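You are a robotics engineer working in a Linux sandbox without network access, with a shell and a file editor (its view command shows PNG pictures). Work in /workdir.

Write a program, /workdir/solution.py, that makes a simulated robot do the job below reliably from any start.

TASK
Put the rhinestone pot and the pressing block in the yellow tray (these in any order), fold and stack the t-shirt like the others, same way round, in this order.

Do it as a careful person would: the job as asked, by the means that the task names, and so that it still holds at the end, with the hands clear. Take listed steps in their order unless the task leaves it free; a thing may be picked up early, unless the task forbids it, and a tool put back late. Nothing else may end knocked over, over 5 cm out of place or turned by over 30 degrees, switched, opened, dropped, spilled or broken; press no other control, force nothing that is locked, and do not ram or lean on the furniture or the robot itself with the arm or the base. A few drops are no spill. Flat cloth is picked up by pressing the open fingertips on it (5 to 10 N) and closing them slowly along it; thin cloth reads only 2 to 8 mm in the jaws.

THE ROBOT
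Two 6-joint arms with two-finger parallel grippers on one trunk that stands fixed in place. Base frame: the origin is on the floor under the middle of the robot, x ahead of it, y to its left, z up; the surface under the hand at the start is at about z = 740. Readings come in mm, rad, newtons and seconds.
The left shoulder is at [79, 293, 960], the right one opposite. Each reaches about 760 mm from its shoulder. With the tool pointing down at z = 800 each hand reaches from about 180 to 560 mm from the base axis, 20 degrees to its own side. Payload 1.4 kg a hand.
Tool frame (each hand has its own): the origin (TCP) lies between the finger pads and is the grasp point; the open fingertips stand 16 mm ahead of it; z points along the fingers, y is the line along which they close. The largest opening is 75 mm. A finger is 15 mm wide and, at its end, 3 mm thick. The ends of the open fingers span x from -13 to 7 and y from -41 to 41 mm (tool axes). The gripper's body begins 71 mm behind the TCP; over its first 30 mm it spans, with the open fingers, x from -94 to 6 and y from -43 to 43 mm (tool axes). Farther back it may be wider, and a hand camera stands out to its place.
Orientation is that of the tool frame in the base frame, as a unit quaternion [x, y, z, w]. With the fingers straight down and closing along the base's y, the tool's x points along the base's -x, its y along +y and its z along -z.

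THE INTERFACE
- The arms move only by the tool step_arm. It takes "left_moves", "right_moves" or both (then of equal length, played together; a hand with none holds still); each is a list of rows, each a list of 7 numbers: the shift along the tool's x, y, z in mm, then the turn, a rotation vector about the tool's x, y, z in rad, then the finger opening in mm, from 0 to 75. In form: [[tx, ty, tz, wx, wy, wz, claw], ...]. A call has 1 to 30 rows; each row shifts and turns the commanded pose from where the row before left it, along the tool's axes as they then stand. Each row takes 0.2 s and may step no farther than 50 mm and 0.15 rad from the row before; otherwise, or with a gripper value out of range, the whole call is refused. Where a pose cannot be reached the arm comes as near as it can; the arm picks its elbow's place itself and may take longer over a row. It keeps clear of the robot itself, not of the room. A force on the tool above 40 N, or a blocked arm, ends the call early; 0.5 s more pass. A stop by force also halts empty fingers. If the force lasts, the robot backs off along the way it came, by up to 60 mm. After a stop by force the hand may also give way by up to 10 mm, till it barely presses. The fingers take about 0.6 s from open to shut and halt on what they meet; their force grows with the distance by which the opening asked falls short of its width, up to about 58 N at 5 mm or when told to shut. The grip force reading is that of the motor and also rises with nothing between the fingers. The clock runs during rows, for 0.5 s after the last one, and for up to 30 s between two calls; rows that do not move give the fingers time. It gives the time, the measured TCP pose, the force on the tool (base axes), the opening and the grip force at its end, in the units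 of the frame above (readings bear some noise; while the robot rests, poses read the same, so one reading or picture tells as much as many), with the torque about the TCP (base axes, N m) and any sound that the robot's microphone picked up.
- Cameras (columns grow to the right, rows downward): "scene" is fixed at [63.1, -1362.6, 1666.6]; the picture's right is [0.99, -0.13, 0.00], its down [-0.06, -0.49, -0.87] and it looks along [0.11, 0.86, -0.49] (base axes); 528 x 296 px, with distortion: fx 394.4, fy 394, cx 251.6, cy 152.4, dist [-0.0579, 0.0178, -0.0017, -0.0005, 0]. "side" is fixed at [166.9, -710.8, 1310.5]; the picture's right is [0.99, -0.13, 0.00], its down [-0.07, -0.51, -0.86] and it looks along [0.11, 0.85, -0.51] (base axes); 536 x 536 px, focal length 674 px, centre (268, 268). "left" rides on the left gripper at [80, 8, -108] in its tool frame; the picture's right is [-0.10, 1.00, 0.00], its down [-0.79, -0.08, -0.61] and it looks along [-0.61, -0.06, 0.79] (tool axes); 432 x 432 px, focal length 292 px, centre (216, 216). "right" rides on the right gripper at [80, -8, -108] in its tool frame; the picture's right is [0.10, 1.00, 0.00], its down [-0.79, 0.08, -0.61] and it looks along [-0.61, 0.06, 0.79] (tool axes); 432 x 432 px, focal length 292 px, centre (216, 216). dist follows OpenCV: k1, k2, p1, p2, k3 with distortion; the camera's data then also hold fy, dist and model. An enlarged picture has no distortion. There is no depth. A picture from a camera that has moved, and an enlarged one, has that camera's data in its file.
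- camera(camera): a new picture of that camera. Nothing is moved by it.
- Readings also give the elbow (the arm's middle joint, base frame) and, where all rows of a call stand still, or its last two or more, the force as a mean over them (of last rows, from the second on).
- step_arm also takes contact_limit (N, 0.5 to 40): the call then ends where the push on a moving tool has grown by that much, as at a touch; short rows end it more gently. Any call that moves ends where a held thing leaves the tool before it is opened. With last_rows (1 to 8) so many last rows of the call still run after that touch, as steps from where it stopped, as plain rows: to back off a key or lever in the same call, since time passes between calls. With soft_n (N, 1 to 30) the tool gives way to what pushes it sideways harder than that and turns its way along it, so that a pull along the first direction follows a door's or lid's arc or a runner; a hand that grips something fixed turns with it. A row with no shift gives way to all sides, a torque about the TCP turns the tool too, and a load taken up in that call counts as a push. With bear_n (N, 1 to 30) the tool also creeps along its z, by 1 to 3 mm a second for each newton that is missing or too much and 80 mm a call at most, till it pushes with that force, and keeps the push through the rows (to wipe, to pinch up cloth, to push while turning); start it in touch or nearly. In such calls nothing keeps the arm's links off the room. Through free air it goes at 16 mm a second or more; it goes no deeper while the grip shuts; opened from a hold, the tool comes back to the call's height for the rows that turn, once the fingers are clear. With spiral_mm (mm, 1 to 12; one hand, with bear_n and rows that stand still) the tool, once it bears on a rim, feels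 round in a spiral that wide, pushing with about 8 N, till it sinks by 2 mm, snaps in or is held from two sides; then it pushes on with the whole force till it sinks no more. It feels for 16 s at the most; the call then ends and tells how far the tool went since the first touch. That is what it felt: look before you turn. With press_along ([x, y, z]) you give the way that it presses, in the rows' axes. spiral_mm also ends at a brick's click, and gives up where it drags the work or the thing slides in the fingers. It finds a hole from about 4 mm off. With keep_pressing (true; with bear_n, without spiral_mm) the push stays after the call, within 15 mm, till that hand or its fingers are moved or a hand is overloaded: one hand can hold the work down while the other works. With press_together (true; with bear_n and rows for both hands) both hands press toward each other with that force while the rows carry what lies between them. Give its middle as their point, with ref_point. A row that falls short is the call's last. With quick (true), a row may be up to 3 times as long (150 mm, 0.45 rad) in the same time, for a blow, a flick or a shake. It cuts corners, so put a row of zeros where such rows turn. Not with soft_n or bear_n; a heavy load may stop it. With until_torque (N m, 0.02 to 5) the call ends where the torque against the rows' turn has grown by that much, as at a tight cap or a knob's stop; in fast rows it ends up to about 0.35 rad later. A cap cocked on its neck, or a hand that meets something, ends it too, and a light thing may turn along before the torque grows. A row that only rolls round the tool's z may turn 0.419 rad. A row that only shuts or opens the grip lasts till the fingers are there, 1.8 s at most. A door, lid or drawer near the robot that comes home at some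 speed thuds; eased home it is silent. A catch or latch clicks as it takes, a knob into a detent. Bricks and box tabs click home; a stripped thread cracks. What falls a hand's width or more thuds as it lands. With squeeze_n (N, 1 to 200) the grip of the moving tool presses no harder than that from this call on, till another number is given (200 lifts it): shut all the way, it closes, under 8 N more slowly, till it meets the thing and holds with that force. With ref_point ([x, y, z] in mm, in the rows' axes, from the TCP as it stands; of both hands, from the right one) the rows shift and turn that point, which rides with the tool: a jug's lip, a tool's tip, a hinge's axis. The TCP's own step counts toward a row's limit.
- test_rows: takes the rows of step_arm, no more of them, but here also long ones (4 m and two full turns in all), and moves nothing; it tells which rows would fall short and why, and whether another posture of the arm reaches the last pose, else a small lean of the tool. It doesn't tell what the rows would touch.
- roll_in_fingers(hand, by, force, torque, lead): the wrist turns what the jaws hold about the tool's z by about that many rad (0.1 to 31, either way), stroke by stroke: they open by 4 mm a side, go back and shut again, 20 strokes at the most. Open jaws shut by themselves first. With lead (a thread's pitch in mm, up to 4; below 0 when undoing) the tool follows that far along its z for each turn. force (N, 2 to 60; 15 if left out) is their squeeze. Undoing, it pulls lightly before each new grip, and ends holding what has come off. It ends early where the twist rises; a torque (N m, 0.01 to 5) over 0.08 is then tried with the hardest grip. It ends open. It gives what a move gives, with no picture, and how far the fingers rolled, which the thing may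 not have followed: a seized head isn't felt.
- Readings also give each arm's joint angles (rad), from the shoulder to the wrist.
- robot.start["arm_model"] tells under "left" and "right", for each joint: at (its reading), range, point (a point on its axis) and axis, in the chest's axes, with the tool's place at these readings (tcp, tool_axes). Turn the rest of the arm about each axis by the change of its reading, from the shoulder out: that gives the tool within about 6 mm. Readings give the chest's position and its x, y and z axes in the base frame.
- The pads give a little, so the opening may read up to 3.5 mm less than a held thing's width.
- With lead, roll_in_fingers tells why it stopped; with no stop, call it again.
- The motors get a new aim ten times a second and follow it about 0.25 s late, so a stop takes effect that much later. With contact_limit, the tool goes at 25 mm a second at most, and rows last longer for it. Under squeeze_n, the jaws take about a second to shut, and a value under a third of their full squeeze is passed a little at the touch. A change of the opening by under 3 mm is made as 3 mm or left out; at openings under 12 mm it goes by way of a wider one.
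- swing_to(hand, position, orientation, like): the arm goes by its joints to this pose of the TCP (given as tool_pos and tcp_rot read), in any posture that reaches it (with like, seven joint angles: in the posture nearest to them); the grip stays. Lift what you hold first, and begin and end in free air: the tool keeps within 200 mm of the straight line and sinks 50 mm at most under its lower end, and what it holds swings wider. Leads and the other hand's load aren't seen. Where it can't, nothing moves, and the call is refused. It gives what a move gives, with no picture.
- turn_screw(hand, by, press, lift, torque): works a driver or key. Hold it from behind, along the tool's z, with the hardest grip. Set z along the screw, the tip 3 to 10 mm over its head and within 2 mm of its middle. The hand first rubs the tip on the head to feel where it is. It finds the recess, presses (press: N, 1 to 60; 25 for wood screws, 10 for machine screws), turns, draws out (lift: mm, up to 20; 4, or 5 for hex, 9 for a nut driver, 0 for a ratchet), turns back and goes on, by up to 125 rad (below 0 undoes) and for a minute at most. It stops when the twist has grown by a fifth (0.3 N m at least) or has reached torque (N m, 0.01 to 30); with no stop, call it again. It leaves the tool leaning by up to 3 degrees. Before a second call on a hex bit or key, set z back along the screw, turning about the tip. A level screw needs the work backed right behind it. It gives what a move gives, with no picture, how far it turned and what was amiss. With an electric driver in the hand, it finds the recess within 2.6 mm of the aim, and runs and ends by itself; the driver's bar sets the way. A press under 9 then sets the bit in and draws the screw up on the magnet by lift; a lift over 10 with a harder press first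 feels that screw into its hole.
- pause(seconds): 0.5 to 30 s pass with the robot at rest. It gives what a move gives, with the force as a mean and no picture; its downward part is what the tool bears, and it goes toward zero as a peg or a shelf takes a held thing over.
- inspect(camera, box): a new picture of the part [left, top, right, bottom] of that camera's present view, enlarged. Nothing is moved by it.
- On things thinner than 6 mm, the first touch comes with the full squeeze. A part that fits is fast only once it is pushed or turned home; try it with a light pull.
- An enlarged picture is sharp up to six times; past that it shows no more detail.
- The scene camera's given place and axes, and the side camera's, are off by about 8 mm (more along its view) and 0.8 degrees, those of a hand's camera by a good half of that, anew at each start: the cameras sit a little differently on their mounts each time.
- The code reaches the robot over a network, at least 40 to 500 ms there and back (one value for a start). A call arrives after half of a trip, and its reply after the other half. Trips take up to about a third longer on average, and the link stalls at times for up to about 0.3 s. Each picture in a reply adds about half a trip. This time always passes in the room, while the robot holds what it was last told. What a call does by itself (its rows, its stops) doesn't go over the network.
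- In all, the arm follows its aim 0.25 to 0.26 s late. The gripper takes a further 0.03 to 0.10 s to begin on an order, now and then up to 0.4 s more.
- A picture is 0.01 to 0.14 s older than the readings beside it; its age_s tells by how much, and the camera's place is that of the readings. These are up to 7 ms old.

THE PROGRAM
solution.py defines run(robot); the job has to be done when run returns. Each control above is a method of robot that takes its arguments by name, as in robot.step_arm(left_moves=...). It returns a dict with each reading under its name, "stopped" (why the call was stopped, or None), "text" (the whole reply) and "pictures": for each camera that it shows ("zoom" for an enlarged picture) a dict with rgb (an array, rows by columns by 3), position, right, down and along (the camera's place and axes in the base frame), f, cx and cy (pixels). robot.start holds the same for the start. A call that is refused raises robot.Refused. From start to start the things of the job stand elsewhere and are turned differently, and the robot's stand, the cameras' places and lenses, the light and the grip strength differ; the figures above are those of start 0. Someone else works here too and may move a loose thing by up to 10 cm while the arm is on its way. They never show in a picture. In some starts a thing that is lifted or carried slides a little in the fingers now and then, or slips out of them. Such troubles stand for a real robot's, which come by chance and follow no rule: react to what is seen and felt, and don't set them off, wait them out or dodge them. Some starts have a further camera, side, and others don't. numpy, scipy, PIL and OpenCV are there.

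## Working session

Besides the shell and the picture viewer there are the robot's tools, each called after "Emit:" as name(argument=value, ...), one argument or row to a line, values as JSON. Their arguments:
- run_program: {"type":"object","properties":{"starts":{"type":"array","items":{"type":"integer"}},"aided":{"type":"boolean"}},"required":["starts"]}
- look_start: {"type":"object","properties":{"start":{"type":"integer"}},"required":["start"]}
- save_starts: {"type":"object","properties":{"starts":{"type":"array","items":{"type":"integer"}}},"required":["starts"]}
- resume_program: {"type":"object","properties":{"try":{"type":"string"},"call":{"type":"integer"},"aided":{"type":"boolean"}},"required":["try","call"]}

Start 0 reads:
clock: 0.0
left_tool_pos: [351.5, 179.6, 951.5]
left_tcp_rot: [0.004, 1.0, 0.004, 0.003]
left_ft_force: [-0.4, 0.2, -0.6]
left_moment: [0.02, -0.01, 0.02]
left_width: 75.0
left_finger_force: 0.1
left_joint angles: [0.349, 0.325, 0.0, 1.557, 1.257, 1.581, 0.342]
left_elbow: [158.1, 264.0, 1210.1]
right_tool_pos: [319.5, -94.2, 951.7]
right_tcp_rot: [-0.005, 1.0, 0.001, 0.003]
right_ft_force: [0.1, 0.0, -0.1]
right_moment: [0.0, 0.01, -0.01]
right_width: 75.0
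right_finger_force: 0.0
right_joint angles: [0.599, 0.363, 0.0, 1.506, 1.267, 1.573, 0.586]
right_elbow: [153.9, -235.8, 1207.1]
chest position: [-0.0, 0.1, 960.0]
chest axes: [[1.0, 0.0, 0.0], [0.0, 1.0, 0.0], [0.0, 0.0, 1.0]]
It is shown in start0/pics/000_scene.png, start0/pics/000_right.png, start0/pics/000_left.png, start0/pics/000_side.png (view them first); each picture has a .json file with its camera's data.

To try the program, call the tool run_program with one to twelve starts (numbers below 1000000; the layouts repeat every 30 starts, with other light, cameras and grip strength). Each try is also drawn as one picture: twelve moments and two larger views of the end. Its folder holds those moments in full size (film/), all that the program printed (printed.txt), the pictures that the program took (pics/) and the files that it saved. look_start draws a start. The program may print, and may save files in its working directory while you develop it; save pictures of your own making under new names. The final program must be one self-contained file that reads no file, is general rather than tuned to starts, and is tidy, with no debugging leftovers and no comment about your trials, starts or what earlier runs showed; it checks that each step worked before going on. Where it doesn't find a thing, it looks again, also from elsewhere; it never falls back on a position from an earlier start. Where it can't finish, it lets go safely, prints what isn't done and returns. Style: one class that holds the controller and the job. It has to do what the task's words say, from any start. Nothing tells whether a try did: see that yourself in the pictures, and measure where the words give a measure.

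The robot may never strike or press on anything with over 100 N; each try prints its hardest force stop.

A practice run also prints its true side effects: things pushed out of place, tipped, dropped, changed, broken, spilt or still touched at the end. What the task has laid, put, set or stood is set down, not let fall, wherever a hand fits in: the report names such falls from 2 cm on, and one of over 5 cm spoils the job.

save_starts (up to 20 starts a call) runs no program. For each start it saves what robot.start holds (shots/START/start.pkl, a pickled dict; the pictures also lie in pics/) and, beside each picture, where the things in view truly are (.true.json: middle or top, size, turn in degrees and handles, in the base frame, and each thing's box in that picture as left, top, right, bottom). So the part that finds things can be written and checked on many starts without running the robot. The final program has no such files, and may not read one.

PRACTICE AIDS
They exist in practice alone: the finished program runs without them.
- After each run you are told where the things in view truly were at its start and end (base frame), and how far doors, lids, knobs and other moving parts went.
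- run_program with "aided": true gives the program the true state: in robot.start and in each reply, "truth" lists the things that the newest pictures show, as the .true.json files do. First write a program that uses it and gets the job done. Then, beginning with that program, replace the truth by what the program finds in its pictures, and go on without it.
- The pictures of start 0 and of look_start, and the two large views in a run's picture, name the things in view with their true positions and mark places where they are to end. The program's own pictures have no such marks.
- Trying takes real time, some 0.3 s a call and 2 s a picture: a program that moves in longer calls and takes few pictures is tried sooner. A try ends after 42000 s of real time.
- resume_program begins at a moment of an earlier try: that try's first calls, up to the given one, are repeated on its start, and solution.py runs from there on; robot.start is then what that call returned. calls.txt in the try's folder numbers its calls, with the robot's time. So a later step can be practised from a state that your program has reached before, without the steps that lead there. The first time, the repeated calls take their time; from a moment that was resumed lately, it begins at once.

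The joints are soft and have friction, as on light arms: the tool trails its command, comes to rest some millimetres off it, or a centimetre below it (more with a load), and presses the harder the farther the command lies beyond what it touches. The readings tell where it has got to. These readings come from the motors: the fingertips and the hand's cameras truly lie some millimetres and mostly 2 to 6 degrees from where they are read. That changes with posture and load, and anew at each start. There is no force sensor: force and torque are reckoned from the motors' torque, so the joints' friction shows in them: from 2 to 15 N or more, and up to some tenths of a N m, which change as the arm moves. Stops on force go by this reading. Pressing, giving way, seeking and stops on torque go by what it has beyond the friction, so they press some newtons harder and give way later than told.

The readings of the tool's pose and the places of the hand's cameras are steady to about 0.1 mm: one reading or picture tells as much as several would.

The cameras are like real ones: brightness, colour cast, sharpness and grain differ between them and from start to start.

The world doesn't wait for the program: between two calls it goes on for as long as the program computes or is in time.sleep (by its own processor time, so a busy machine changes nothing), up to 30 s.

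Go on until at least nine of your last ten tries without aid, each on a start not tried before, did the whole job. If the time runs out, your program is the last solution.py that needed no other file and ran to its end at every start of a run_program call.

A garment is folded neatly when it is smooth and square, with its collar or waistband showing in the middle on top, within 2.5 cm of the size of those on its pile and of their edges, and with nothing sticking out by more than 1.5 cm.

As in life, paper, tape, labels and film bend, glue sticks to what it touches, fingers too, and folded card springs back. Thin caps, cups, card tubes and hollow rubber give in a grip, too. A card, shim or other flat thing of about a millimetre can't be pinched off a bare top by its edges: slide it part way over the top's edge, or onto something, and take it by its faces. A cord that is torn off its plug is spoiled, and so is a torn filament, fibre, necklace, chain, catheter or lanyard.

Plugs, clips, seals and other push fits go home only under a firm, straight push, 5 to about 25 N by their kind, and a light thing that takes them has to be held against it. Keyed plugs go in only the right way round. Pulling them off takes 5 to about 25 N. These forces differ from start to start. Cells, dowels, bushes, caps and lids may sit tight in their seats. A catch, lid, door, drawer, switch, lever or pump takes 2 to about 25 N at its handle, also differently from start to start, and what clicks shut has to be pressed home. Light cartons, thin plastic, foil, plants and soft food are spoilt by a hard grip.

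```bash
cd /workdir; ls -laR . | head -50; cat start0/pics/*.json; nproc; python3 -V; pip list 2>/dev/null | head -50
```

```text
.:
total 16
drwxr-xr-x  4 agent agent 4096 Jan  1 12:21 .
drwxr-xr-x 22 root  root  4096 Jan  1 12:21 ..
drwxr-xr-x  2 agent agent 4096 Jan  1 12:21 pics
drwxr-xr-x  3 agent agent 4096 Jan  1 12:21 start0

./pics:
total 8
drwxr-xr-x 2 agent agent 4096 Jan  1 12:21 .
drwxr-xr-x 4 agent agent 4096 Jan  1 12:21 ..

./start0:
total 12
drwxr-xr-x 3 agent agent 4096 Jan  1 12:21 .
drwxr-xr-x 4 agent agent 4096 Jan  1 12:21 ..
drwxr-xr-x 2 agent agent 4096 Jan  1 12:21 pics

./start0/pics:
total 1100
drwxr-xr-x 2 agent agent   4096 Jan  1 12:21 .
drwxr-xr-x 3 agent agent   4096 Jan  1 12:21 ..
-rw-r--r-- 1 agent agent    196 Jan  1  1970 000_left.json
-rw-r--r-- 1 agent agent 277543 Jan  1  1970 000_left.png
-rw-r--r-- 1 agent agent    195 Jan  1  1970 000_right.json
-rw-r--r-- 1 agent agent 237129 Jan  1  1970 000_right.png
-rw-r--r-- 1 agent agent    276 Jan  1  1970 000_scene.json
-rw-r--r-- 1 agent agent 176086 Jan  1  1970 000_scene.png
-rw-r--r-- 1 agent agent    194 Jan  1  1970 000_side.json
-rw-r--r-- 1 agent agent 405773 Jan  1  1970 000_side.png
{"position": [271.3, 186.4, 1058.1], "right": [0.1061, 0.9943, 0.0097], "down": [0.7818, -0.0894, 0.617], "along": [0.6145, -0.0579, -0.7869], "f": 291.7, "cx": 216.0, "cy": 216.0, "age_s": 0.042}{"position": [239.4, -102.6, 1058.1], "right": [-0.1076, 0.9942, 0.0023], "down": [0.782, 0.0833, 0.6177], "along": [0.6139, 0.0682, -0.7864], "f": 291.7, "cx": 216.0, "cy": 216.0, "age_s": 0.04}{"position": [63.1, -1362.6, 1666.6], "right": [0.9917, -0.1285, 0.0], "down": [-0.0634, -0.4894, -0.8698], "along": [0.1118, 0.8626, -0.4935], "f": 394.4, "cx": 251.6, "cy": 152.4, "fy": 394.0, "dist": [-0.0579,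 0.0178, -0.0017, -0.0005, 0], "model": "radial", "age_s": 0.07}{"position": [166.9, -710.8, 1310.5], "right": [0.9913, -0.1317, 0.0], "down": [-0.0675, -0.5084, -0.8585], "along": [0.113, 0.851, -0.5128], "f": 674.2, "cx": 268.0, "cy": 268.0, "age_s": 0.13}2
Python 3.13.15
```

View /workdir/start0/pics/000_scene.png

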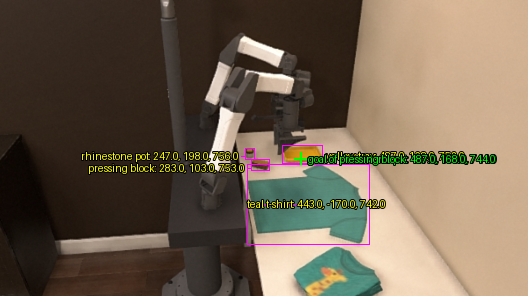

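View /workdir/start0/pics/000_side.png

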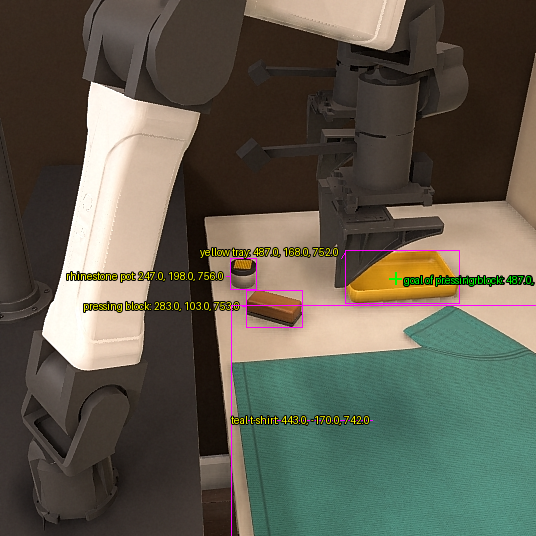

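View /workdir/start0/pics/000_left.png

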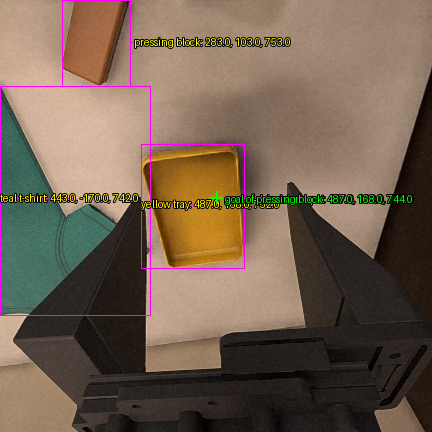

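View /workdir/start0/pics/000_right.png

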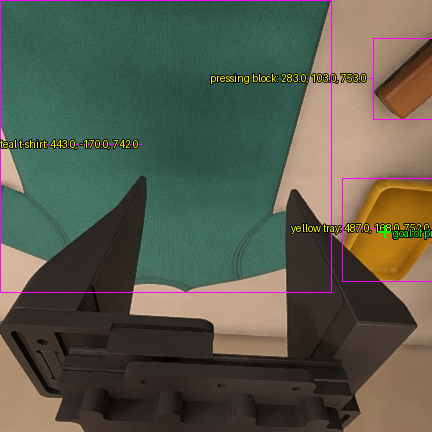

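Emit:
save_starts(
  starts=[0,1,2,3,4,5,6,7,8,9,10,11,12,13,14,15,16,17,18,19],
)

```text
shots/0: start.pkl, pics/000_scene.true.json, pics/000_right.true.json, pics/000_left.true.json, pics/000_side.true.json
shots/1: start.pkl, pics/000_scene.true.json, pics/000_right.true.json, pics/000_left.true.json, pics/000_side.true.json
shots/2: start.pkl, pics/000_scene.true.json, pics/000_right.true.json, pics/000_left.true.json, pics/000_side.true.json
shots/3: start.pkl, pics/000_scene.true.json, pics/000_right.true.json, pics/000_left.true.json, pics/000_side.true.json
shots/4: start.pkl, pics/000_scene.true.json, pics/000_right.true.json, pics/000_left.true.json, pics/000_side.true.json
shots/5: start.pkl, pics/000_scene.true.json, pics/000_right.true.json, pics/000_left.true.json, pics/000_side.true.json
shots/6: start.pkl, pics/000_scene.true.json, pics/000_right.true.json, pics/000_left.true.json, pics/000_side.true.json
shots/7: start.pkl, pics/000_scene.true.json, pics/000_right.true.json, pics/000_left.true.json, pics/000_side.true.json
shots/8: start.pkl, pics/000_scene.true.json, pics/000_right.true.json, pics/000_left.true.json, pics/000_side.true.json
shots/9: start.pkl, pics/000_scene.true.json, pics/000_right.true.json, pics/000_left.true.json, pics/000_side.true.json
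shots/10: start.pkl, pics/000_scene.true.json, pics/000_right.true.json, pics/000_left.true.json, pics/000_side.true.json
shots/11: start.pkl, pics/000_scene.true.json, pics/000_right.true.json, pics/000_left.true.json, pics/000_side.true.json
shots/12: start.pkl, pics/000_scene.true.json, pics/000_right.true.json, pics/000_left.true.json, pics/000_side.true.json
shots/13: start.pkl, pics/000_scene.true.json, pics/000_right.true.json, pics/000_left.true.json, pics/000_side.true.json
shots/14: start.pkl, pics/000_scene.true.json, pics/000_right.true.json, pics/000_left.true.json, pics/000_side.true.json
shots/15: start.pkl, pics/000_scene.true.json, pics/000_right.true.json, pics/000_left.true.json, pics/000_side.true.json
shots/16: start.pkl, pics/000_scene.true.json, pics/000_right.true.json, pics/000_left.true.json, pics/000_side.true.json
shots/17: start.pkl, pics/000_scene.true.json, pics/000_right.true.json, pics/000_left.true.json, pics/000_side.true.json
shots/18: start.pkl, pics/000_scene.true.json, pics/000_right.true.json, pics/000_left.true.json, pics/000_side.true.json
shots/19: start.pkl, pics/000_scene.true.json, pics/000_right.true.json, pics/000_left.true.json, pics/000_side.true.json
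```

```bash
cd /workdir; ls shots/0 shots/0/pics; cat shots/0/pics/*.true.json; python3 -c "
import pickle
d=pickle.load(open('shots/0/start.pkl','rb'))
for k,v in d.items():
    if k=='pictures':
        for c,p in v.items(): print(c,{a:(b.shape if hasattr(b,'shape') and b.ndim>1 else b) for a,b in p.items()})
    else: print(k,repr(v))
"; python3 -c "import numpy,scipy,cv2,PIL;print(numpy.__version__,scipy.__version__,cv2.__version__,PIL.__version__)"; python3 -c "import matplotlib"; free -g
```

```text
shots/0:
pics
start.pkl

shots/0/pics:
000_left.json
000_left.png
000_left.true.json
000_right.json
000_right.png
000_right.true.json
000_scene.json
000_scene.png
000_scene.true.json
000_side.json
000_side.png
000_side.true.json
{"time_s": 0.0, "things": [{"name": "rhinestone pot", "centre": [247.0, 198.0, 756.0], "size": [42.0, 42.0, 33.0], "yaw": -102.0, "tilt": 0, "foot_top_z": [740.0, 773.0]}, {"name": "yellow tray", "top": [487.0, 168.0, 744.0], "size": [96.0, 156.0], "yaw": -90.0}, {"name": "pressing block", "centre": [283.0, 103.0, 753.0], "size": [75.0, 36.0, 26.0], "yaw": 147.0, "tilt": 0, "foot_top_z": [740.0, 766.0], "box": [62, 0, 130, 86]}, {"name": "teal t-shirt", "centre": [443.0, -170.0, 742.0], "corners": [[558.0, 82.0, 743.0], [212.0, -4.0, 742.0], [212.0, -337.0, 742.0], [558.0, -422.0, 743.0]], "top_z": 748.0, "own_corners": [[212.0, -337.0, 742.0], [212.0, -4.0, 742.0], [558.0, 82.0, 743.0], [558.0, -422.0, 743.0]], "lies_open": 1.0, "neck": [646.0, -170.0, 742.0], "box": [0, 86, 150, 315]}, {"name": "yellow tray", "centre": [487.0, 168.0, 752.0], "size": [110.0, 170.0, 24.0], "yaw": -90.0, "tilt": 0, "foot_top_z": [740.0, 764.0], "box": [141, 144, 244, 268]}]}{"time_s": 0.0, "things": [{"name": "rhinestone pot", "centre": [247.0, 198.0, 756.0], "size":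 [42.0, 42.0, 33.0], "yaw": -102.0, "tilt": 0, "foot_top_z": [740.0, 773.0]}, {"name": "yellow tray", "top": [487.0, 168.0, 744.0], "size": [96.0, 156.0], "yaw": -90.0}, {"name": "pressing block", "centre": [283.0, 103.0, 753.0], "size": [75.0, 36.0, 26.0], "yaw": 147.0, "tilt": 0, "foot_top_z": [740.0, 766.0], "box": [373, 38, 432, 119]}, {"name": "teal t-shirt", "centre": [443.0, -170.0, 742.0], "corners": [[558.0, 82.0, 743.0], [212.0, -4.0, 742.0], [212.0, -337.0, 742.0], [558.0, -422.0, 743.0]], "top_z": 748.0, "own_corners": [[212.0, -337.0, 742.0], [212.0, -4.0, 742.0], [558.0, 82.0, 743.0], [558.0, -422.0, 743.0]], "lies_open": 1.0, "neck": [646.0, -170.0, 742.0], "box": [0, 0, 331, 292]}, {"name": "yellow tray", "centre": [487.0, 168.0, 752.0], "size": [110.0, 170.0, 24.0], "yaw": -90.0, "tilt": 0, "foot_top_z": [740.0, 764.0], "box": [342, 178, 432, 281]}]}{"time_s": 0.0, "things": [{"name": "rhinestone pot", "centre": [247.0, 198.0, 756.0], "size": [42.0, 42.0, 33.0], "yaw": -102.0, "tilt": 0, "foot_top_z": [740.0, 773.0], "box": [245, 148, 254, 159]}, {"name": "yellow tray", "top": [487.0, 168.0, 744.0], "size": [96.0, 156.0], "yaw": -90.0}, {"name": "pressing block", "centre": [283.0, 103.0, 753.0], "size": [75.0, 36.0, 26.0], "yaw": 147.0, "tilt": 0, "foot_top_z": [740.0, 766.0], "box": [251, 159, 269, 170]}, {"name": "teal t-shirt", "centre": [443.0, -170.0, 742.0], "corners": [[558.0, 82.0, 743.0], [212.0, -4.0, 742.0], [212.0, -337.0, 742.0], [558.0, -422.0, 743.0]], "top_z": 748.0, "own_corners": [[212.0, -337.0, 742.0], [212.0, -4.0, 742.0], [558.0, 82.0, 743.0], [558.0, -422.0, 743.0]], "lies_open": 1.0, "neck": [646.0, -170.0, 742.0], "box": [247, 164, 369, 244]}, {"name": "yellow tray", "centre": [487.0, 168.0, 752.0], "size": [110.0, 170.0, 24.0],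 "yaw": -90.0, "tilt": 0, "foot_top_z": [740.0, 764.0], "box": [282, 145, 322, 163]}]}{"time_s": 0.0, "things": [{"name": "rhinestone pot", "centre": [247.0, 198.0, 756.0], "size": [42.0, 42.0, 33.0], "yaw": -102.0, "tilt": 0, "foot_top_z": [740.0, 773.0], "box": [230, 258, 256, 289]}, {"name": "yellow tray", "top": [487.0, 168.0, 744.0], "size": [96.0, 156.0], "yaw": -90.0}, {"name": "pressing block", "centre": [283.0, 103.0, 753.0], "size": [75.0, 36.0, 26.0], "yaw": 147.0, "tilt": 0, "foot_top_z": [740.0, 766.0], "box": [246, 290, 302, 327]}, {"name": "teal t-shirt", "centre": [443.0, -170.0, 742.0], "corners": [[558.0, 82.0, 743.0], [212.0, -4.0, 742.0], [212.0, -337.0, 742.0], [558.0, -422.0, 743.0]], "top_z": 748.0, "own_corners": [[212.0, -337.0, 742.0], [212.0, -4.0, 742.0], [558.0, 82.0, 743.0], [558.0, -422.0, 743.0]], "lies_open": 1.0, "neck": [646.0, -170.0, 742.0], "box": [231, 305, 536, 536]}, {"name": "yellow tray", "centre": [487.0, 168.0, 752.0], "size": [110.0, 170.0, 24.0], "yaw": -90.0, "tilt": 0, "foot_top_z": [740.0, 764.0], "box": [345, 250, 459, 303]}]}stopped None
text 'clock: 0.0\nleft_tool_pos: [351.5, 179.6, 951.5]\nleft_tcp_rot: [0.004, 1.0, 0.004, 0.003]\nleft_ft_force: [-0.4, 0.2, -0.6]\nleft_moment: [0.02, -0.01, 0.02]\nleft_width: 75.0\nleft_finger_force: 0.1\nleft_joint angles: [0.349, 0.325, 0.0, 1.557, 1.257, 1.581, 0.342]\nleft_elbow: [158.1, 264.0, 1210.1]\nright_tool_pos: [319.5, -94.2, 951.7]\nright_tcp_rot: [-0.005, 1.0, 0.001, 0.003]\nright_ft_force: [0.1, 0.0, -0.1]\nright_moment: [0.0, 0.01, -0.01]\nright_width: 75.0\nright_finger_force: 0.0\nright_joint angles: [0.599, 0.363, 0.0, 1.506, 1.267, 1.573, 0.586]\nright_elbow: [153.9, -235.8, 1207.1]\nchest position: [-0.0, 0.1, 960.0]\nchest axes: [[1.0, 0.0, 0.0], [0.0, 1.0, 0.0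], [0.0, 0.0, 1.0]]'
clock 0.0
left_tool_pos [351.5, 179.6, 951.5]
left_tcp_rot [0.004, 1.0, 0.004, 0.003]
left_ft_force [-0.4, 0.2, -0.6]
left_moment [0.02, -0.01, 0.02]
left_width 75.0
left_finger_force 0.1
left_joint angles [0.349, 0.325, 0.0, 1.557, 1.257, 1.581, 0.342]
left_elbow [158.1, 264.0, 1210.1]
right_tool_pos [319.5, -94.2, 951.7]
right_tcp_rot [-0.005, 1.0, 0.001, 0.003]
right_ft_force [0.1, 0.0, -0.1]
right_moment [0.0, 0.01, -0.01]
right_width 75.0
right_finger_force 0.0
right_joint angles [0.599, 0.363, 0.0, 1.506, 1.267, 1.573, 0.586]
right_elbow [153.9, -235.8, 1207.1]
chest position [-0.0, 0.1, 960.0]
chest axes [[1.0, 0.0, 0.0], [0.0, 1.0, 0.0], [0.0, 0.0, 1.0]]
scene {'position': array([   63.1, -1362.6,  1666.6]), 'right': array([ 0.9917, -0.1285,  0.    ]), 'down': array([-0.0634, -0.4894, -0.8698]), 'along': array([ 0.1118,  0.8626, -0.4935]), 'f': 394.4, 'cx': 251.6, 'cy': 152.4, 'fy': 394.0, 'dist': array([-0.0579,  0.0178, -0.0017, -0.0005,  0.    ]), 'model': 'radial', 'age_s': 0.07, 'rgb': (296, 528, 3)}
right {'position': array([ 239.4, -102.6, 1058.1]), 'right': array([-0.1076,  0.9942,  0.0023]), 'down': array([0.782 , 0.0833, 0.6177]), 'along': array([ 0.6139,  0.0682, -0.7864]), 'f': 291.7, 'cx': 216.0, 'cy': 216.0, 'age_s': 0.04, 'rgb': (432, 432, 3)}
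left {'position': array([ 271.3,  186.4, 1058.1]), 'right': array([0.1061, 0.9943, 0.0097]), 'down': array([ 0.7818, -0.0894,  0.617 ]), 'along': array([ 0.6145, -0.0579, -0.7869]), 'f': 291.7, 'cx': 216.0, 'cy': 216.0, 'age_s': 0.042, 'rgb': (432, 432, 3)}
side {'position': array([ 166.9, -710.8, 1310.5]), 'right': array([ 0.9913, -0.1317,  0.    ]), 'down': array([-0.0675, -0.5084, -0.8585]), 'along': array([ 0.113 ,  0.851 , -0.5128]), 'f': 674.2, 'cx': 268.0, 'cy': 268.0, 'age_s': 0.13, 'rgb': (536, 536, 3)}
arm_model {'left': {'at': [0.34941, 0.32498, 0.0, 1.55753, 1.25594, 1.58074, 0.34156], 'range': [[-2.58309, 3.01942], [-1.53589, 2.05949], [0.0, 0.0], [0.03491, 3.05433], [-1.53589, 1.53589], [0.03491, 3.10669], [-2.05949, 2.05949]], 'point': [[60.0, 300.0, -40.9], [78.8, 293.1, 0.0], [78.8, 293.1, 0.0], [158.0, 264.3, 250.2], [394.3, 178.1, 232.2], [431.7, 164.5, 158.3], [394.8, 178.4, 122.9]], 'axis': [[0.0, 0.0, -1.0], [0.3424, 0.9395, 0.0], [0.0, 0.0, 0.0], [0.3424, 0.9395, 0.0], [0.3424, 0.9395, 0.0], [0.9395, -0.3424, 0.0032], [-0.0064, -0.0082, 0.9999]], 'slides': [False, False, False, False, False, False, False], 'tcp': [351.6, 179.8, -8.4], 'tool_axes': [[-1.0, 0.008, -0.0063], [0.0079, 0.9999, 0.0083], [0.0064, 0.0082, -0.9999]]}, 'right': {'at': [0.59778, 0.36285, 0.0, 1.50587, 1.26676, 1.57184, 0.58695], 'range': [[-2.58309, 3.01942], [-1.53589, 2.05949], [0.0, 0.0], [0.03491, 3.05433], [-1.53589, 1.53589], [0.03491, 3.10669], [-2.05949, 2.05949]], 'point': [[60.0, -300.0, -40.9], [76.5, -288.7, 0.0], [76.5, -288.7, 0.0], [154.0, -236.0, 246.8], [362.1, -94.2, 232.3], [395.1, -71.8, 158.5], [362.7, -93.9, 123.0]], 'axis': [[0.0, 0.0, 1.0], [-0.5629, 0.8266, 0.0], [0.0, 0.0, 0.0], [-0.5629, 0.8266, 0.0], [-0.5629, 0.8266, 0.0], [-0.8265, -0.5629, -0.0061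], [0.0057, 0.0025, -1.0]], 'slides': [False, False, False, False, False, False, False], 'tcp': [319.4, -94.1, -8.3], 'tool_axes': [[-0.9999, -0.0109, -0.0057], [-0.0109, 0.9999, 0.0025], [0.0057, 0.0025, -1.0]]}}
2.3.5 1.16.1 4.12.0 12.3.0
               total        used        free      shared  buff/cache   available
Mem:               3           0           3           0           0           3
Swap:              0           0           0Traceback (most recent call last):
  File "<string>", line 1, in <module>
    import matplotlib
ModuleNotFoundError: No module named 'matplotlib'
```

Emit:
save_starts(
  starts=[20,21,22,23,24,25,26,27,28,29,30,31,32,33,34,35,36,37,38,39],
)

```text
shots/20: start.pkl, pics/000_scene.true.json, pics/000_right.true.json, pics/000_left.true.json, pics/000_side.true.json
shots/21: start.pkl, pics/000_scene.true.json, pics/000_right.true.json, pics/000_left.true.json, pics/000_side.true.json
shots/22: start.pkl, pics/000_scene.true.json, pics/000_right.true.json, pics/000_left.true.json, pics/000_side.true.json
shots/23: start.pkl, pics/000_scene.true.json, pics/000_right.true.json, pics/000_left.true.json, pics/000_side.true.json
shots/24: start.pkl, pics/000_scene.true.json, pics/000_right.true.json, pics/000_left.true.json, pics/000_side.true.json
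shots/25: start.pkl, pics/000_scene.true.json, pics/000_right.true.json, pics/000_left.true.json, pics/000_side.true.json
shots/26: start.pkl, pics/000_scene.true.json, pics/000_right.true.json, pics/000_left.true.json, pics/000_side.true.json
shots/27: start.pkl, pics/000_scene.true.json, pics/000_right.true.json, pics/000_left.true.json, pics/000_side.true.json
shots/28: start.pkl, pics/000_scene.true.json, pics/000_right.true.json, pics/000_left.true.json, pics/000_side.true.json
shots/29: start.pkl, pics/000_scene.true.json, pics/000_right.true.json, pics/000_left.true.json, pics/000_side.true.json
shots/30: start.pkl, pics/000_scene.true.json, pics/000_right.true.json, pics/000_left.true.json, pics/000_side.true.json
shots/31: start.pkl, pics/000_scene.true.json, pics/000_right.true.json, pics/000_left.true.json, pics/000_side.true.json
shots/32: start.pkl, pics/000_scene.true.json, pics/000_right.true.json, pics/000_left.true.json, pics/000_side.true.json
shots/33: start.pkl, pics/000_scene.true.json, pics/000_right.true.json, pics/000_left.true.json, pics/000_side.true.json
shots/34: start.pkl, pics/000_scene.true.json, pics/000_right.true.json, pics/000_left.true.json, pics/000_side.true.json
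shots/35: start.pkl, pics/000_scene.true.json, pics/000_right.true.json, pics/000_left.true.json, pics/000_side.true.json
shots/36: start.pkl, pics/000_scene.true.json, pics/000_right.true.json, pics/000_left.true.json, pics/000_side.true.json
shots/37: start.pkl, pics/000_scene.true.json, pics/000_right.true.json, pics/000_left.true.json, pics/000_side.true.json
shots/38: start.pkl, pics/000_scene.true.json, pics/000_right.true.json, pics/000_left.true.json, pics/000_side.true.json
shots/39: start.pkl, pics/000_scene.true.json, pics/000_right.true.json, pics/000_left.true.json, pics/000_side.true.json
```

```bash
cd /workdir; cat > mont.py <<'E'
import pickle,cv2,numpy as np,sys
def load(s): return pickle.load(open(f'shots/{s}/start.pkl','rb'))
def sheet(ims,n,name,labels=None):
    h=max(i.shape[0] for i in ims); w=max(i.shape[1] for i in ims)
    R=(len(ims)+n-1)//n
    out=np.zeros((R*h,n*w,3),np.uint8)
    for k,i in enumerate(ims):
        i=np.ascontiguousarray(i).copy()
        if labels is not None: cv2.putText(i,str(labels[k]),(4,18),0,0.6,(255,255,0),2)
        out[k//n*h:k//n*h+i.shape[0],k%n*w:k%n*w+i.shape[1]]=i
    cv2.imwrite(name,out[...,::-1])
E
python3 -c "
from mont import *
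for a in (0,15):
    S=range(a,a+15)
    sheet([load(s)['pictures']['scene']['rgb'] for s in S],3,f'm{a}.png',list(S))
import json
for s in range(40):
    d=load(s)
    t=json.load(open(f'shots/{s}/pics/000_scene.true.json'))['things']
    print(s,list(d['pictures']),d['pictures']['scene']['position'],d['left_tool_pos'],d['right_tool_pos'],d['chest position'])
    if s<30:
      for x in t:
        if 'corners' in x: print('    ',x['name'],x['centre'],x['own_corners'],x['neck'])
        elif 'centre' in x: print('    ',x['name'],x['centre'],x['size'],x['yaw'])
"
```

```text
0 ['scene', 'right', 'left', 'side'] [   63.1 -1362.6  1666.6] [351.5, 179.6, 951.5] [319.5, -94.2, 951.7] [-0.0, 0.1, 960.0]
     rhinestone pot [247.0, 198.0, 756.0] [42.0, 42.0, 33.0] -102.0
     pressing block [283.0, 103.0, 753.0] [75.0, 36.0, 26.0] 147.0
     teal t-shirt [443.0, -170.0, 742.0] [[212.0, -337.0, 742.0], [212.0, -4.0, 742.0], [558.0, 82.0, 743.0], [558.0, -422.0, 743.0]] [646.0, -170.0, 742.0]
     yellow tray [487.0, 168.0, 752.0] [110.0, 170.0, 24.0] -90.0
1 ['scene', 'right', 'left', 'side'] [ 646.5 -729.4 1705.3] [313.8, 241.3, 951.0] [271.9, -33.9, 974.5] [-0.0, 0.2, 960.1]
     rhinestone pot [299.0, 292.0, 756.0] [42.0, 42.0, 33.0] 113.0
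     pressing block [327.0, 201.0, 753.0] [75.0, 36.0, 26.0] -105.0
     teal t-shirt [493.0, -70.0, 742.0] [[262.0, -237.0, 742.0], [262.0, 96.0, 742.0], [608.0, 182.0, 743.0], [608.0, -322.0, 743.0]] [696.0, -70.0, 742.0]
     yellow tray [482.0, 294.0, 752.0] [110.0, 170.0, 24.0] 62.0
2 ['scene', 'right', 'left', 'side'] [ 717.9 -791.7 1609.1] [317.3, 238.8, 951.1] [260.0, -75.6, 990.4] [-0.1, -0.0, 960.2]
     rhinestone pot [457.0, 309.0, 756.0] [42.0, 42.0, 33.0] -174.0
     pressing block [384.0, 151.0, 753.0] [75.0, 36.0, 26.0] 147.0
     teal t-shirt [543.0, -120.0, 742.0] [[312.0, -287.0, 742.0], [312.0, 46.0, 742.0], [658.0, 132.0, 743.0], [658.0, -372.0, 743.0]] [746.0, -120.0, 742.0]
     yellow tray [587.0, 218.0, 752.0] [110.0, 170.0, 24.0] -90.0
3 ['scene', 'right', 'left', 'side'] [ 641.3 -178.9 1569.6] [244.6, 310.4, 1015.5] [270.1, 6.7, 952.6] [-0.2, 0.1, 960.0]
     rhinestone pot [350.0, 287.0, 756.0] [42.0, 42.0, 33.0] -122.0
     pressing block [293.0, 425.0, 753.0] [75.0, 36.0, 26.0] -49.0
     teal t-shirt [443.0, -20.0, 742.0] [[212.0, -187.0, 742.0], [212.0, 146.0, 742.0], [558.0, 232.0, 743.0], [558.0, -272.0, 743.0]] [646.0, -20.0, 742.0]
     yellow tray [487.0, 318.0, 752.0] [110.0, 170.0, 24.0] -90.0
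4 ['scene', 'right', 'left', 'side'] [ 481.1 -471.7 1400.8] [328.4, 336.1, 951.1] [271.2, -0.9, 952.7] [0.2, -0.0, 959.9]
     rhinestone pot [345.0, 410.0, 756.0] [42.0, 42.0, 33.0] 151.0
     pressing block [311.0, 236.0, 753.0] [75.0, 36.0, 26.0] -24.0
     teal t-shirt [443.0, -20.0, 742.0] [[212.0, -187.0, 742.0], [212.0, 146.0, 742.0], [558.0, 232.0, 743.0], [558.0, -272.0, 743.0]] [646.0, -20.0, 742.0]
     yellow tray [487.0, 318.0, 752.0] [110.0, 170.0, 24.0] -90.0
5 ['scene', 'right', 'left', 'side'] [ 645.3 -543.9 1409.9] [280.0, 184.8, 1022.6] [321.3, -87.2, 951.7] [-0.1, 0.0, 960.1]
     rhinestone pot [334.0, 239.0, 756.0] [42.0, 42.0, 33.0] 15.0
     pressing block [370.0, 146.0, 753.0] [75.0, 36.0, 26.0] -131.0
     teal t-shirt [493.0, -120.0, 742.0] [[262.0, -287.0, 742.0], [262.0, 46.0, 742.0], [608.0, 132.0, 743.0], [608.0, -372.0, 743.0]] [696.0, -120.0, 742.0]
     yellow tray [537.0, 218.0, 752.0] [110.0, 170.0, 24.0] -90.0
6 ['scene', 'right', 'left', 'side'] [ 492.5 -478.8 1389.4] [296.8, 292.7, 1014.3] [267.7, -59.0, 951.3] [0.0, 0.1, 960.1]
     rhinestone pot [507.0, 419.0, 756.0] [42.0, 42.0, 33.0] -152.0
     pressing block [425.0, 195.0, 753.0] [75.0, 36.0, 26.0] -82.0
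     teal t-shirt [543.0, -70.0, 742.0] [[312.0, -237.0, 742.0], [312.0, 96.0, 742.0], [658.0, 182.0, 743.0], [658.0, -322.0, 743.0]] [746.0, -70.0, 742.0]
     yellow tray [587.0, 268.0, 752.0] [110.0, 170.0, 24.0] -90.0
7 ['scene', 'right', 'left', 'side'] [ 649.  -533.7 1426.6] [292.5, 164.2, 979.7] [307.6, -126.0, 971.9] [-0.0, 0.0, 960.2]
     rhinestone pot [365.0, 263.0, 756.0] [42.0, 42.0, 33.0] 100.0
     pressing block [417.0, 172.0, 753.0] [75.0, 36.0, 26.0] 12.0
     teal t-shirt [543.0, -170.0, 742.0] [[312.0, -337.0, 742.0], [312.0, -4.0, 742.0], [658.0, 82.0, 743.0], [658.0, -422.0, 743.0]] [746.0, -170.0, 742.0]
     yellow tray [587.0, 168.0, 752.0] [110.0, 170.0, 24.0] -90.0
8 ['scene', 'right', 'left', 'side'] [ 440.6 -921.  1543.2] [300.4, 260.2, 1021.2] [267.3, -68.2, 985.3] [-0.0, 0.0, 959.9]
     rhinestone pot [320.0, 276.0, 756.0] [42.0, 42.0, 33.0] 80.0
     pressing block [296.0, 143.0, 753.0] [75.0, 36.0, 26.0] -69.0
     teal t-shirt [493.0, -70.0, 742.0] [[262.0, -237.0, 742.0], [262.0, 96.0, 742.0], [608.0, 182.0, 743.0], [608.0, -322.0, 743.0]] [696.0, -70.0, 742.0]
     yellow tray [537.0, 268.0, 752.0] [110.0, 170.0, 24.0] -90.0
9 ['scene', 'right', 'left', 'side'] [ 694.8 -312.2 1569.1] [307.6, 250.5, 950.5] [314.4, -106.1, 987.2] [0.1, 0.0, 960.0]
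     rhinestone pot [311.0, 150.0, 756.0] [42.0, 42.0, 33.0] -5.0
     pressing block [297.0, 248.0, 753.0] [75.0, 36.0, 26.0] -101.0
     teal t-shirt [493.0, -120.0, 742.0] [[262.0, -287.0, 742.0], [262.0, 46.0, 742.0], [608.0, 132.0, 743.0], [608.0, -372.0, 743.0]] [696.0, -120.0, 742.0]
     yellow tray [537.0, 218.0, 752.0] [110.0, 170.0, 24.0] -90.0
10 ['scene', 'right', 'left', 'side'] [ 626.  -358.1 1559.2] [281.0, 182.3, 999.3] [268.4, -58.1, 1002.4] [0.0, -0.0, 960.0]
     rhinestone pot [259.0, 252.0, 756.0] [42.0, 42.0, 33.0] -107.0
     pressing block [323.0, 155.0, 753.0] [75.0, 36.0, 26.0] 10.0
     teal t-shirt [443.0, -120.0, 742.0] [[212.0, -287.0, 742.0], [212.0, 46.0, 742.0], [558.0, 132.0, 743.0], [558.0, -372.0, 743.0]] [646.0, -120.0, 742.0]
     yellow tray [487.0, 218.0, 752.0] [110.0, 170.0, 24.0] -90.0
11 ['scene', 'right', 'left', 'side'] [ 552.3 -917.5 1484.5] [294.3, 265.4, 950.5] [269.6, 2.0, 952.3] [-0.1, 0.1, 959.8]
     rhinestone pot [362.0, 352.0, 756.0] [42.0, 42.0, 33.0] 91.0
     pressing block [364.0, 262.0, 753.0] [75.0, 36.0, 26.0] -109.0
     teal t-shirt [543.0, -70.0, 742.0] [[312.0, -237.0, 742.0], [312.0, 96.0, 742.0], [658.0, 182.0, 743.0], [658.0, -322.0, 743.0]] [746.0, -70.0, 742.0]
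     yellow tray [522.0, 317.0, 752.0] [110.0, 170.0, 24.0] -93.0
12 ['scene', 'right', 'left', 'side'] [ 748.6 -354.  1551.7] [288.4, 172.8, 1016.0] [307.2, -127.0, 973.3] [-0.2, 0.0, 959.9]
     rhinestone pot [432.0, 197.0, 756.0] [42.0, 42.0, 33.0] 164.0
     pressing block [398.0, 93.0, 753.0] [75.0, 36.0, 26.0] 53.0
     teal t-shirt [543.0, -170.0, 742.0] [[312.0, -337.0, 742.0], [312.0, -4.0, 742.0], [658.0, 82.0, 743.0], [658.0, -422.0, 743.0]] [746.0, -170.0, 742.0]
     yellow tray [587.0, 168.0, 752.0] [110.0, 170.0, 24.0] -90.0
13 ['scene', 'right', 'left', 'side'] [ 620.5 -537.6 1317.3] [338.7, 391.1, 951.5] [268.0, -38.1, 952.7] [0.1, 0.1, 960.1]
     rhinestone pot [338.0, 358.0, 756.0] [42.0, 42.0, 33.0] -160.0
     pressing block [410.0, 357.0, 753.0] [75.0, 36.0, 26.0] 80.0
     teal t-shirt [493.0, -70.0, 742.0] [[262.0, -237.0, 742.0], [262.0, 96.0, 742.0], [608.0, 182.0, 743.0], [608.0, -322.0, 743.0]] [696.0, -70.0, 742.0]
     yellow tray [537.0, 268.0, 752.0] [110.0, 170.0, 24.0] -90.0
14 ['scene', 'right', 'left', 'side'] [ 528.9 -581.7 1415.5] [293.2, 165.2, 987.0] [310.8, -122.2, 951.5] [-0.1, 0.0, 960.1]
     rhinestone pot [304.0, 172.0, 756.0] [42.0, 42.0, 33.0] -69.0
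     pressing block [410.0, 109.0, 753.0] [75.0, 36.0, 26.0] -154.0
     teal t-shirt [493.0, -120.0, 742.0] [[262.0, -287.0, 742.0], [262.0, 46.0, 742.0], [608.0, 132.0, 743.0], [608.0, -372.0, 743.0]] [696.0, -120.0, 742.0]
     yellow tray [537.0, 218.0, 752.0] [110.0, 170.0, 24.0] -90.0
     folded teal t-shirt [446.0, -502.0, 771.0] [189.0, 229.0, 21.0] -72.0
15 ['scene', 'right', 'left', 'side'] [ 390.  -622.7 1353.9] [339.7, 203.9, 951.0] [269.1, -50.5, 993.0] [-0.1, 0.1, 959.8]
     rhinestone pot [402.0, 287.0, 756.0] [42.0, 42.0, 33.0] 21.0
     pressing block [359.0, 146.0, 753.0] [75.0, 36.0, 26.0] 17.0
     teal t-shirt [543.0, -120.0, 742.0] [[312.0, -287.0, 742.0], [312.0, 46.0, 742.0], [658.0, 132.0, 743.0], [658.0, -372.0, 743.0]] [746.0, -120.0, 742.0]
     yellow tray [587.0, 218.0, 752.0] [110.0, 170.0, 24.0] -90.0
16 ['scene', 'right', 'left', 'side'] [ 630.6 -477.1 1423.3] [283.0, 276.3, 997.2] [269.3, -14.7, 952.4] [0.1, -0.2, 959.9]
     rhinestone pot [349.0, 362.0, 756.0] [42.0, 42.0, 33.0] 116.0
     pressing block [416.0, 182.0, 753.0] [75.0, 36.0, 26.0] -94.0
     teal t-shirt [543.0, -70.0, 742.0] [[312.0, -237.0, 742.0], [312.0, 96.0, 742.0], [658.0, 182.0, 743.0], [658.0, -322.0, 743.0]] [746.0, -70.0, 742.0]
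     yellow tray [587.0, 268.0, 752.0] [110.0, 170.0, 24.0] -90.0
17 ['scene', 'right', 'left', 'side'] [ 702.7 -785.7 1653.9] [304.2, 253.1, 983.4] [268.0, -57.2, 1003.0] [-0.0, 0.0, 960.0]
     rhinestone pot [428.0, 280.0, 756.0] [42.0, 42.0, 33.0] -94.0
     pressing block [364.0, 197.0, 753.0] [75.0, 36.0, 26.0] 127.0
     teal t-shirt [543.0, -70.0, 742.0] [[312.0, -237.0, 742.0], [312.0, 96.0, 742.0], [658.0, 182.0, 743.0], [658.0, -322.0, 743.0]] [746.0, -70.0, 742.0]
     yellow tray [587.0, 268.0, 752.0] [110.0, 170.0, 24.0] -90.0
18 ['scene', 'right', 'left', 'side'] [ 614.9 -653.  1318.5] [306.4, 126.7, 953.0] [324.9, -74.5, 952.0] [0.1, -0.0, 960.0]
     rhinestone pot [348.0, 248.0, 756.0] [42.0, 42.0, 33.0] 24.0
     pressing block [374.0, 100.0, 753.0] [75.0, 36.0, 26.0] -93.0
     teal t-shirt [543.0, -170.0, 742.0] [[312.0, -337.0, 742.0], [312.0, -4.0, 742.0], [658.0, 82.0, 743.0], [658.0, -422.0, 743.0]] [746.0, -170.0, 742.0]
     yellow tray [535.0, 196.0, 752.0] [110.0, 170.0, 24.0] -119.0
19 ['scene', 'right', 'left', 'side'] [ 663.5 -325.2 1465.4] [313.5, 279.0, 982.9] [270.9, -29.6, 993.1] [0.0, 0.1, 960.1]
     rhinestone pot [405.0, 402.0, 756.0] [42.0, 42.0, 33.0] -50.0
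     pressing block [323.0, 227.0, 753.0] [75.0, 36.0, 26.0] -8.0
     teal t-shirt [443.0, -70.0, 742.0] [[212.0, -237.0, 742.0], [212.0, 96.0, 742.0], [558.0, 182.0, 743.0], [558.0, -322.0, 743.0]] [646.0, -70.0, 742.0]
     yellow tray [487.0, 268.0, 752.0] [110.0, 170.0, 24.0] -90.0
20 ['scene', 'right', 'left', 'side'] [-146.2 -498.4 1394.1] [306.7, 125.9, 952.1] [351.2, -179.4, 952.2] [0.1, 0.0, 960.0]
     rhinestone pot [283.0, 136.0, 756.0] [42.0, 42.0, 33.0] 86.0
     pressing block [257.0, 46.0, 753.0] [75.0, 36.0, 26.0] -79.0
     teal t-shirt [443.0, -170.0, 742.0] [[212.0, -337.0, 742.0], [212.0, -4.0, 742.0], [558.0, 82.0, 743.0], [558.0, -422.0, 743.0]] [646.0, -170.0, 742.0]
     yellow tray [487.0, 168.0, 752.0] [110.0, 170.0, 24.0] -90.0
21 ['scene', 'right', 'left', 'side'] [  106.9 -1259.4  1820.9] [354.8, 167.8, 952.1] [310.7, -118.5, 952.0] [0.0, 0.1, 960.1]
     rhinestone pot [279.0, 60.0, 756.0] [42.0, 42.0, 33.0] 24.0
     pressing block [267.0, 159.0, 753.0] [75.0, 36.0, 26.0] 69.0
     teal t-shirt [443.0, -170.0, 742.0] [[212.0, -337.0, 742.0], [212.0, -4.0, 742.0], [558.0, 82.0, 743.0], [558.0, -422.0, 743.0]] [646.0, -170.0, 742.0]
     yellow tray [487.0, 168.0, 752.0] [110.0, 170.0, 24.0] -90.0
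22 ['scene', 'right', 'left', 'side'] [ 629.4 -778.4 1618.3] [296.3, 302.0, 991.7] [271.7, -5.9, 951.8] [-0.1, 0.0, 960.1]
     rhinestone pot [318.0, 342.0, 756.0] [42.0, 42.0, 33.0] 67.0
     pressing block [260.0, 194.0, 753.0] [75.0, 36.0, 26.0] -168.0
     teal t-shirt [443.0, -70.0, 742.0] [[212.0, -237.0, 742.0], [212.0, 96.0, 742.0], [558.0, 182.0, 743.0], [558.0, -322.0, 743.0]] [646.0, -70.0, 742.0]
     yellow tray [487.0, 268.0, 752.0] [110.0, 170.0, 24.0] -90.0
23 ['scene', 'right', 'left', 'side'] [ 626.3 -555.6 1365.9] [293.2, 161.4, 1001.7] [257.1, -91.1, 1012.0] [-0.1, -0.0, 959.9]
     rhinestone pot [377.0, 261.0, 756.0] [42.0, 42.0, 33.0] -121.0
     pressing block [386.0, 129.0, 753.0] [75.0, 36.0, 26.0] 166.0
     teal t-shirt [493.0, -120.0, 742.0] [[262.0, -287.0, 742.0], [262.0, 46.0, 742.0], [608.0, 132.0, 743.0], [608.0, -372.0, 743.0]] [696.0, -120.0, 742.0]
     yellow tray [537.0, 218.0, 752.0] [110.0, 170.0, 24.0] -90.0
24 ['scene', 'right', 'left', 'side'] [ 607.  -461.  1432.1] [299.9, 326.2, 989.1] [270.2, -6.0, 953.0] [-0.1, -0.2, 960.0]
     rhinestone pot [265.0, 355.0, 756.0] [42.0, 42.0, 33.0] -109.0
     pressing block [302.0, 239.0, 753.0] [75.0, 36.0, 26.0] -78.0
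     teal t-shirt [443.0, -20.0, 742.0] [[212.0, -187.0, 742.0], [212.0, 146.0, 742.0], [558.0, 232.0, 743.0], [558.0, -272.0, 743.0]] [646.0, -20.0, 742.0]
     yellow tray [487.0, 318.0, 752.0] [110.0, 170.0, 24.0] -90.0
25 ['scene', 'right', 'left', 'side'] [ 630.2 -555.3 1418. ] [357.4, 170.4, 951.8] [266.1, -59.6, 996.3] [0.1, 0.0, 959.9]
     rhinestone pot [448.0, 155.0, 756.0] [42.0, 42.0, 33.0] 12.0
     pressing block [350.0, 262.0, 753.0] [75.0, 36.0, 26.0] -175.0
     teal t-shirt [543.0, -170.0, 742.0] [[312.0, -337.0, 742.0], [312.0, -4.0, 742.0], [658.0, 82.0, 743.0], [658.0, -422.0, 743.0]] [746.0, -170.0, 742.0]
     yellow tray [587.0, 168.0, 752.0] [110.0, 170.0, 24.0] -90.0
26 ['scene', 'right', 'left', 'side'] [ 632.7 -260.2 1554.4] [286.7, 271.3, 950.2] [271.0, -14.7, 952.0] [-0.0, 0.1, 960.1]
     rhinestone pot [394.0, 427.0, 756.0] [42.0, 42.0, 33.0] 132.0
     pressing block [300.0, 198.0, 753.0] [75.0, 36.0, 26.0] -113.0
     teal t-shirt [493.0, -20.0, 742.0] [[262.0, -187.0, 742.0], [262.0, 146.0, 742.0], [608.0, 232.0, 743.0], [608.0, -272.0, 743.0]] [696.0, -20.0, 742.0]
     yellow tray [537.0, 318.0, 752.0] [110.0, 170.0, 24.0] -90.0
27 ['scene', 'right', 'left', 'side'] [ 622.1 -391.4 1512.9] [314.5, 241.8, 951.0] [270.3, -10.3, 952.5] [0.1, 0.2, 960.0]
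     rhinestone pot [320.0, 306.0, 756.0] [42.0, 42.0, 33.0] -45.0
     pressing block [276.0, 212.0, 753.0] [75.0, 36.0, 26.0] -130.0
     teal t-shirt [443.0, -70.0, 742.0] [[212.0, -237.0, 742.0], [212.0, 96.0, 742.0], [558.0, 182.0, 743.0], [558.0, -322.0, 743.0]] [646.0, -70.0, 742.0]
     yellow tray [487.0, 268.0, 752.0] [110.0, 170.0, 24.0] -90.0
28 ['scene', 'right', 'left', 'side'] [ 491.4 -462.8 1547.5] [294.4, 163.1, 1022.6] [308.6, -121.7, 1001.0] [-0.1, -0.1, 959.9]
     rhinestone pot [365.0, 118.0, 756.0] [42.0, 42.0, 33.0] 109.0
     pressing block [445.0, 55.0, 753.0] [75.0, 36.0, 26.0] -81.0
     teal t-shirt [493.0, -170.0, 742.0] [[262.0, -337.0, 742.0], [262.0, -4.0, 742.0], [608.0, 82.0, 743.0], [608.0, -422.0, 743.0]] [696.0, -170.0, 742.0]
     yellow tray [537.0, 168.0, 752.0] [110.0, 170.0, 24.0] -90.0
29 ['scene', 'right', 'left', 'side'] [ 486.1 -862.4 1606.9] [357.8, 167.2, 951.9] [259.6, -82.6, 987.9] [-0.1, -0.0, 959.9]
     rhinestone pot [546.0, 283.0, 756.0] [42.0, 42.0, 33.0] -20.0
     pressing block [375.0, 134.0, 753.0] [75.0, 36.0, 26.0] -12.0
     teal t-shirt [543.0, -170.0, 742.0] [[312.0, -337.0, 742.0], [312.0, -4.0, 742.0], [658.0, 82.0, 743.0], [658.0, -422.0, 743.0]] [746.0, -170.0, 742.0]
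     yellow tray [587.0, 168.0, 752.0] [110.0, 170.0, 24.0] -90.0
30 ['scene', 'right', 'left', 'side'] [ 379.6 -675.4 1373.7] [290.6, 165.8, 994.3] [322.2, -83.1, 951.8] [-0.0, 0.0, 960.0]
31 ['scene', 'right', 'left', 'side'] [ 698.2 -298.4 1554.6] [316.6, 238.1, 1012.3] [267.6, -46.7, 951.8] [-0.2, 0.2, 960.0]
32 ['scene', 'right', 'left', 'side'] [ 560.7 -549.4 1396.5] [314.2, 239.9, 1018.6] [270.6, -39.6, 951.0] [-0.0, -0.1, 960.3]
33 ['scene', 'right', 'left', 'side'] [ 536.5 -340.  1505.7] [331.3, 322.1, 982.2] [268.9, 25.2, 952.9] [-0.1, -0.2, 960.1]
34 ['scene', 'right', 'left', 'side'] [ 593.5 -399.8 1437.8] [265.5, 347.2, 976.7] [268.5, 31.1, 976.1] [-0.0, 0.1, 959.9]
35 ['scene', 'right', 'left', 'side'] [ 537.8 -620.7 1361.6] [293.6, 158.3, 1011.5] [257.8, -88.6, 1004.5] [-0.1, 0.1, 959.8]
36 ['scene', 'right', 'left', 'side'] [ 729.9 -269.4 1512.6] [304.9, 251.6, 1013.3] [270.1, -22.5, 952.3] [0.0, 0.2, 960.0]
37 ['scene', 'right', 'left', 'side'] [ 758.1 -517.7 1374.9] [285.5, 176.9, 1003.9] [255.3, -91.7, 1010.8] [0.0, -0.0, 960.0]
38 ['scene', 'right', 'left', 'side'] [ 685.  -554.4 1334.8] [330.9, 219.3, 980.9] [324.5, -72.2, 952.0] [0.2, 0.1, 959.8]
39 ['scene', 'right', 'left', 'side'] [ 607.7 -369.5 1576.5] [307.8, 246.6, 988.7] [265.7, -55.1, 952.0] [-0.1, 0.1, 960.0]
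```

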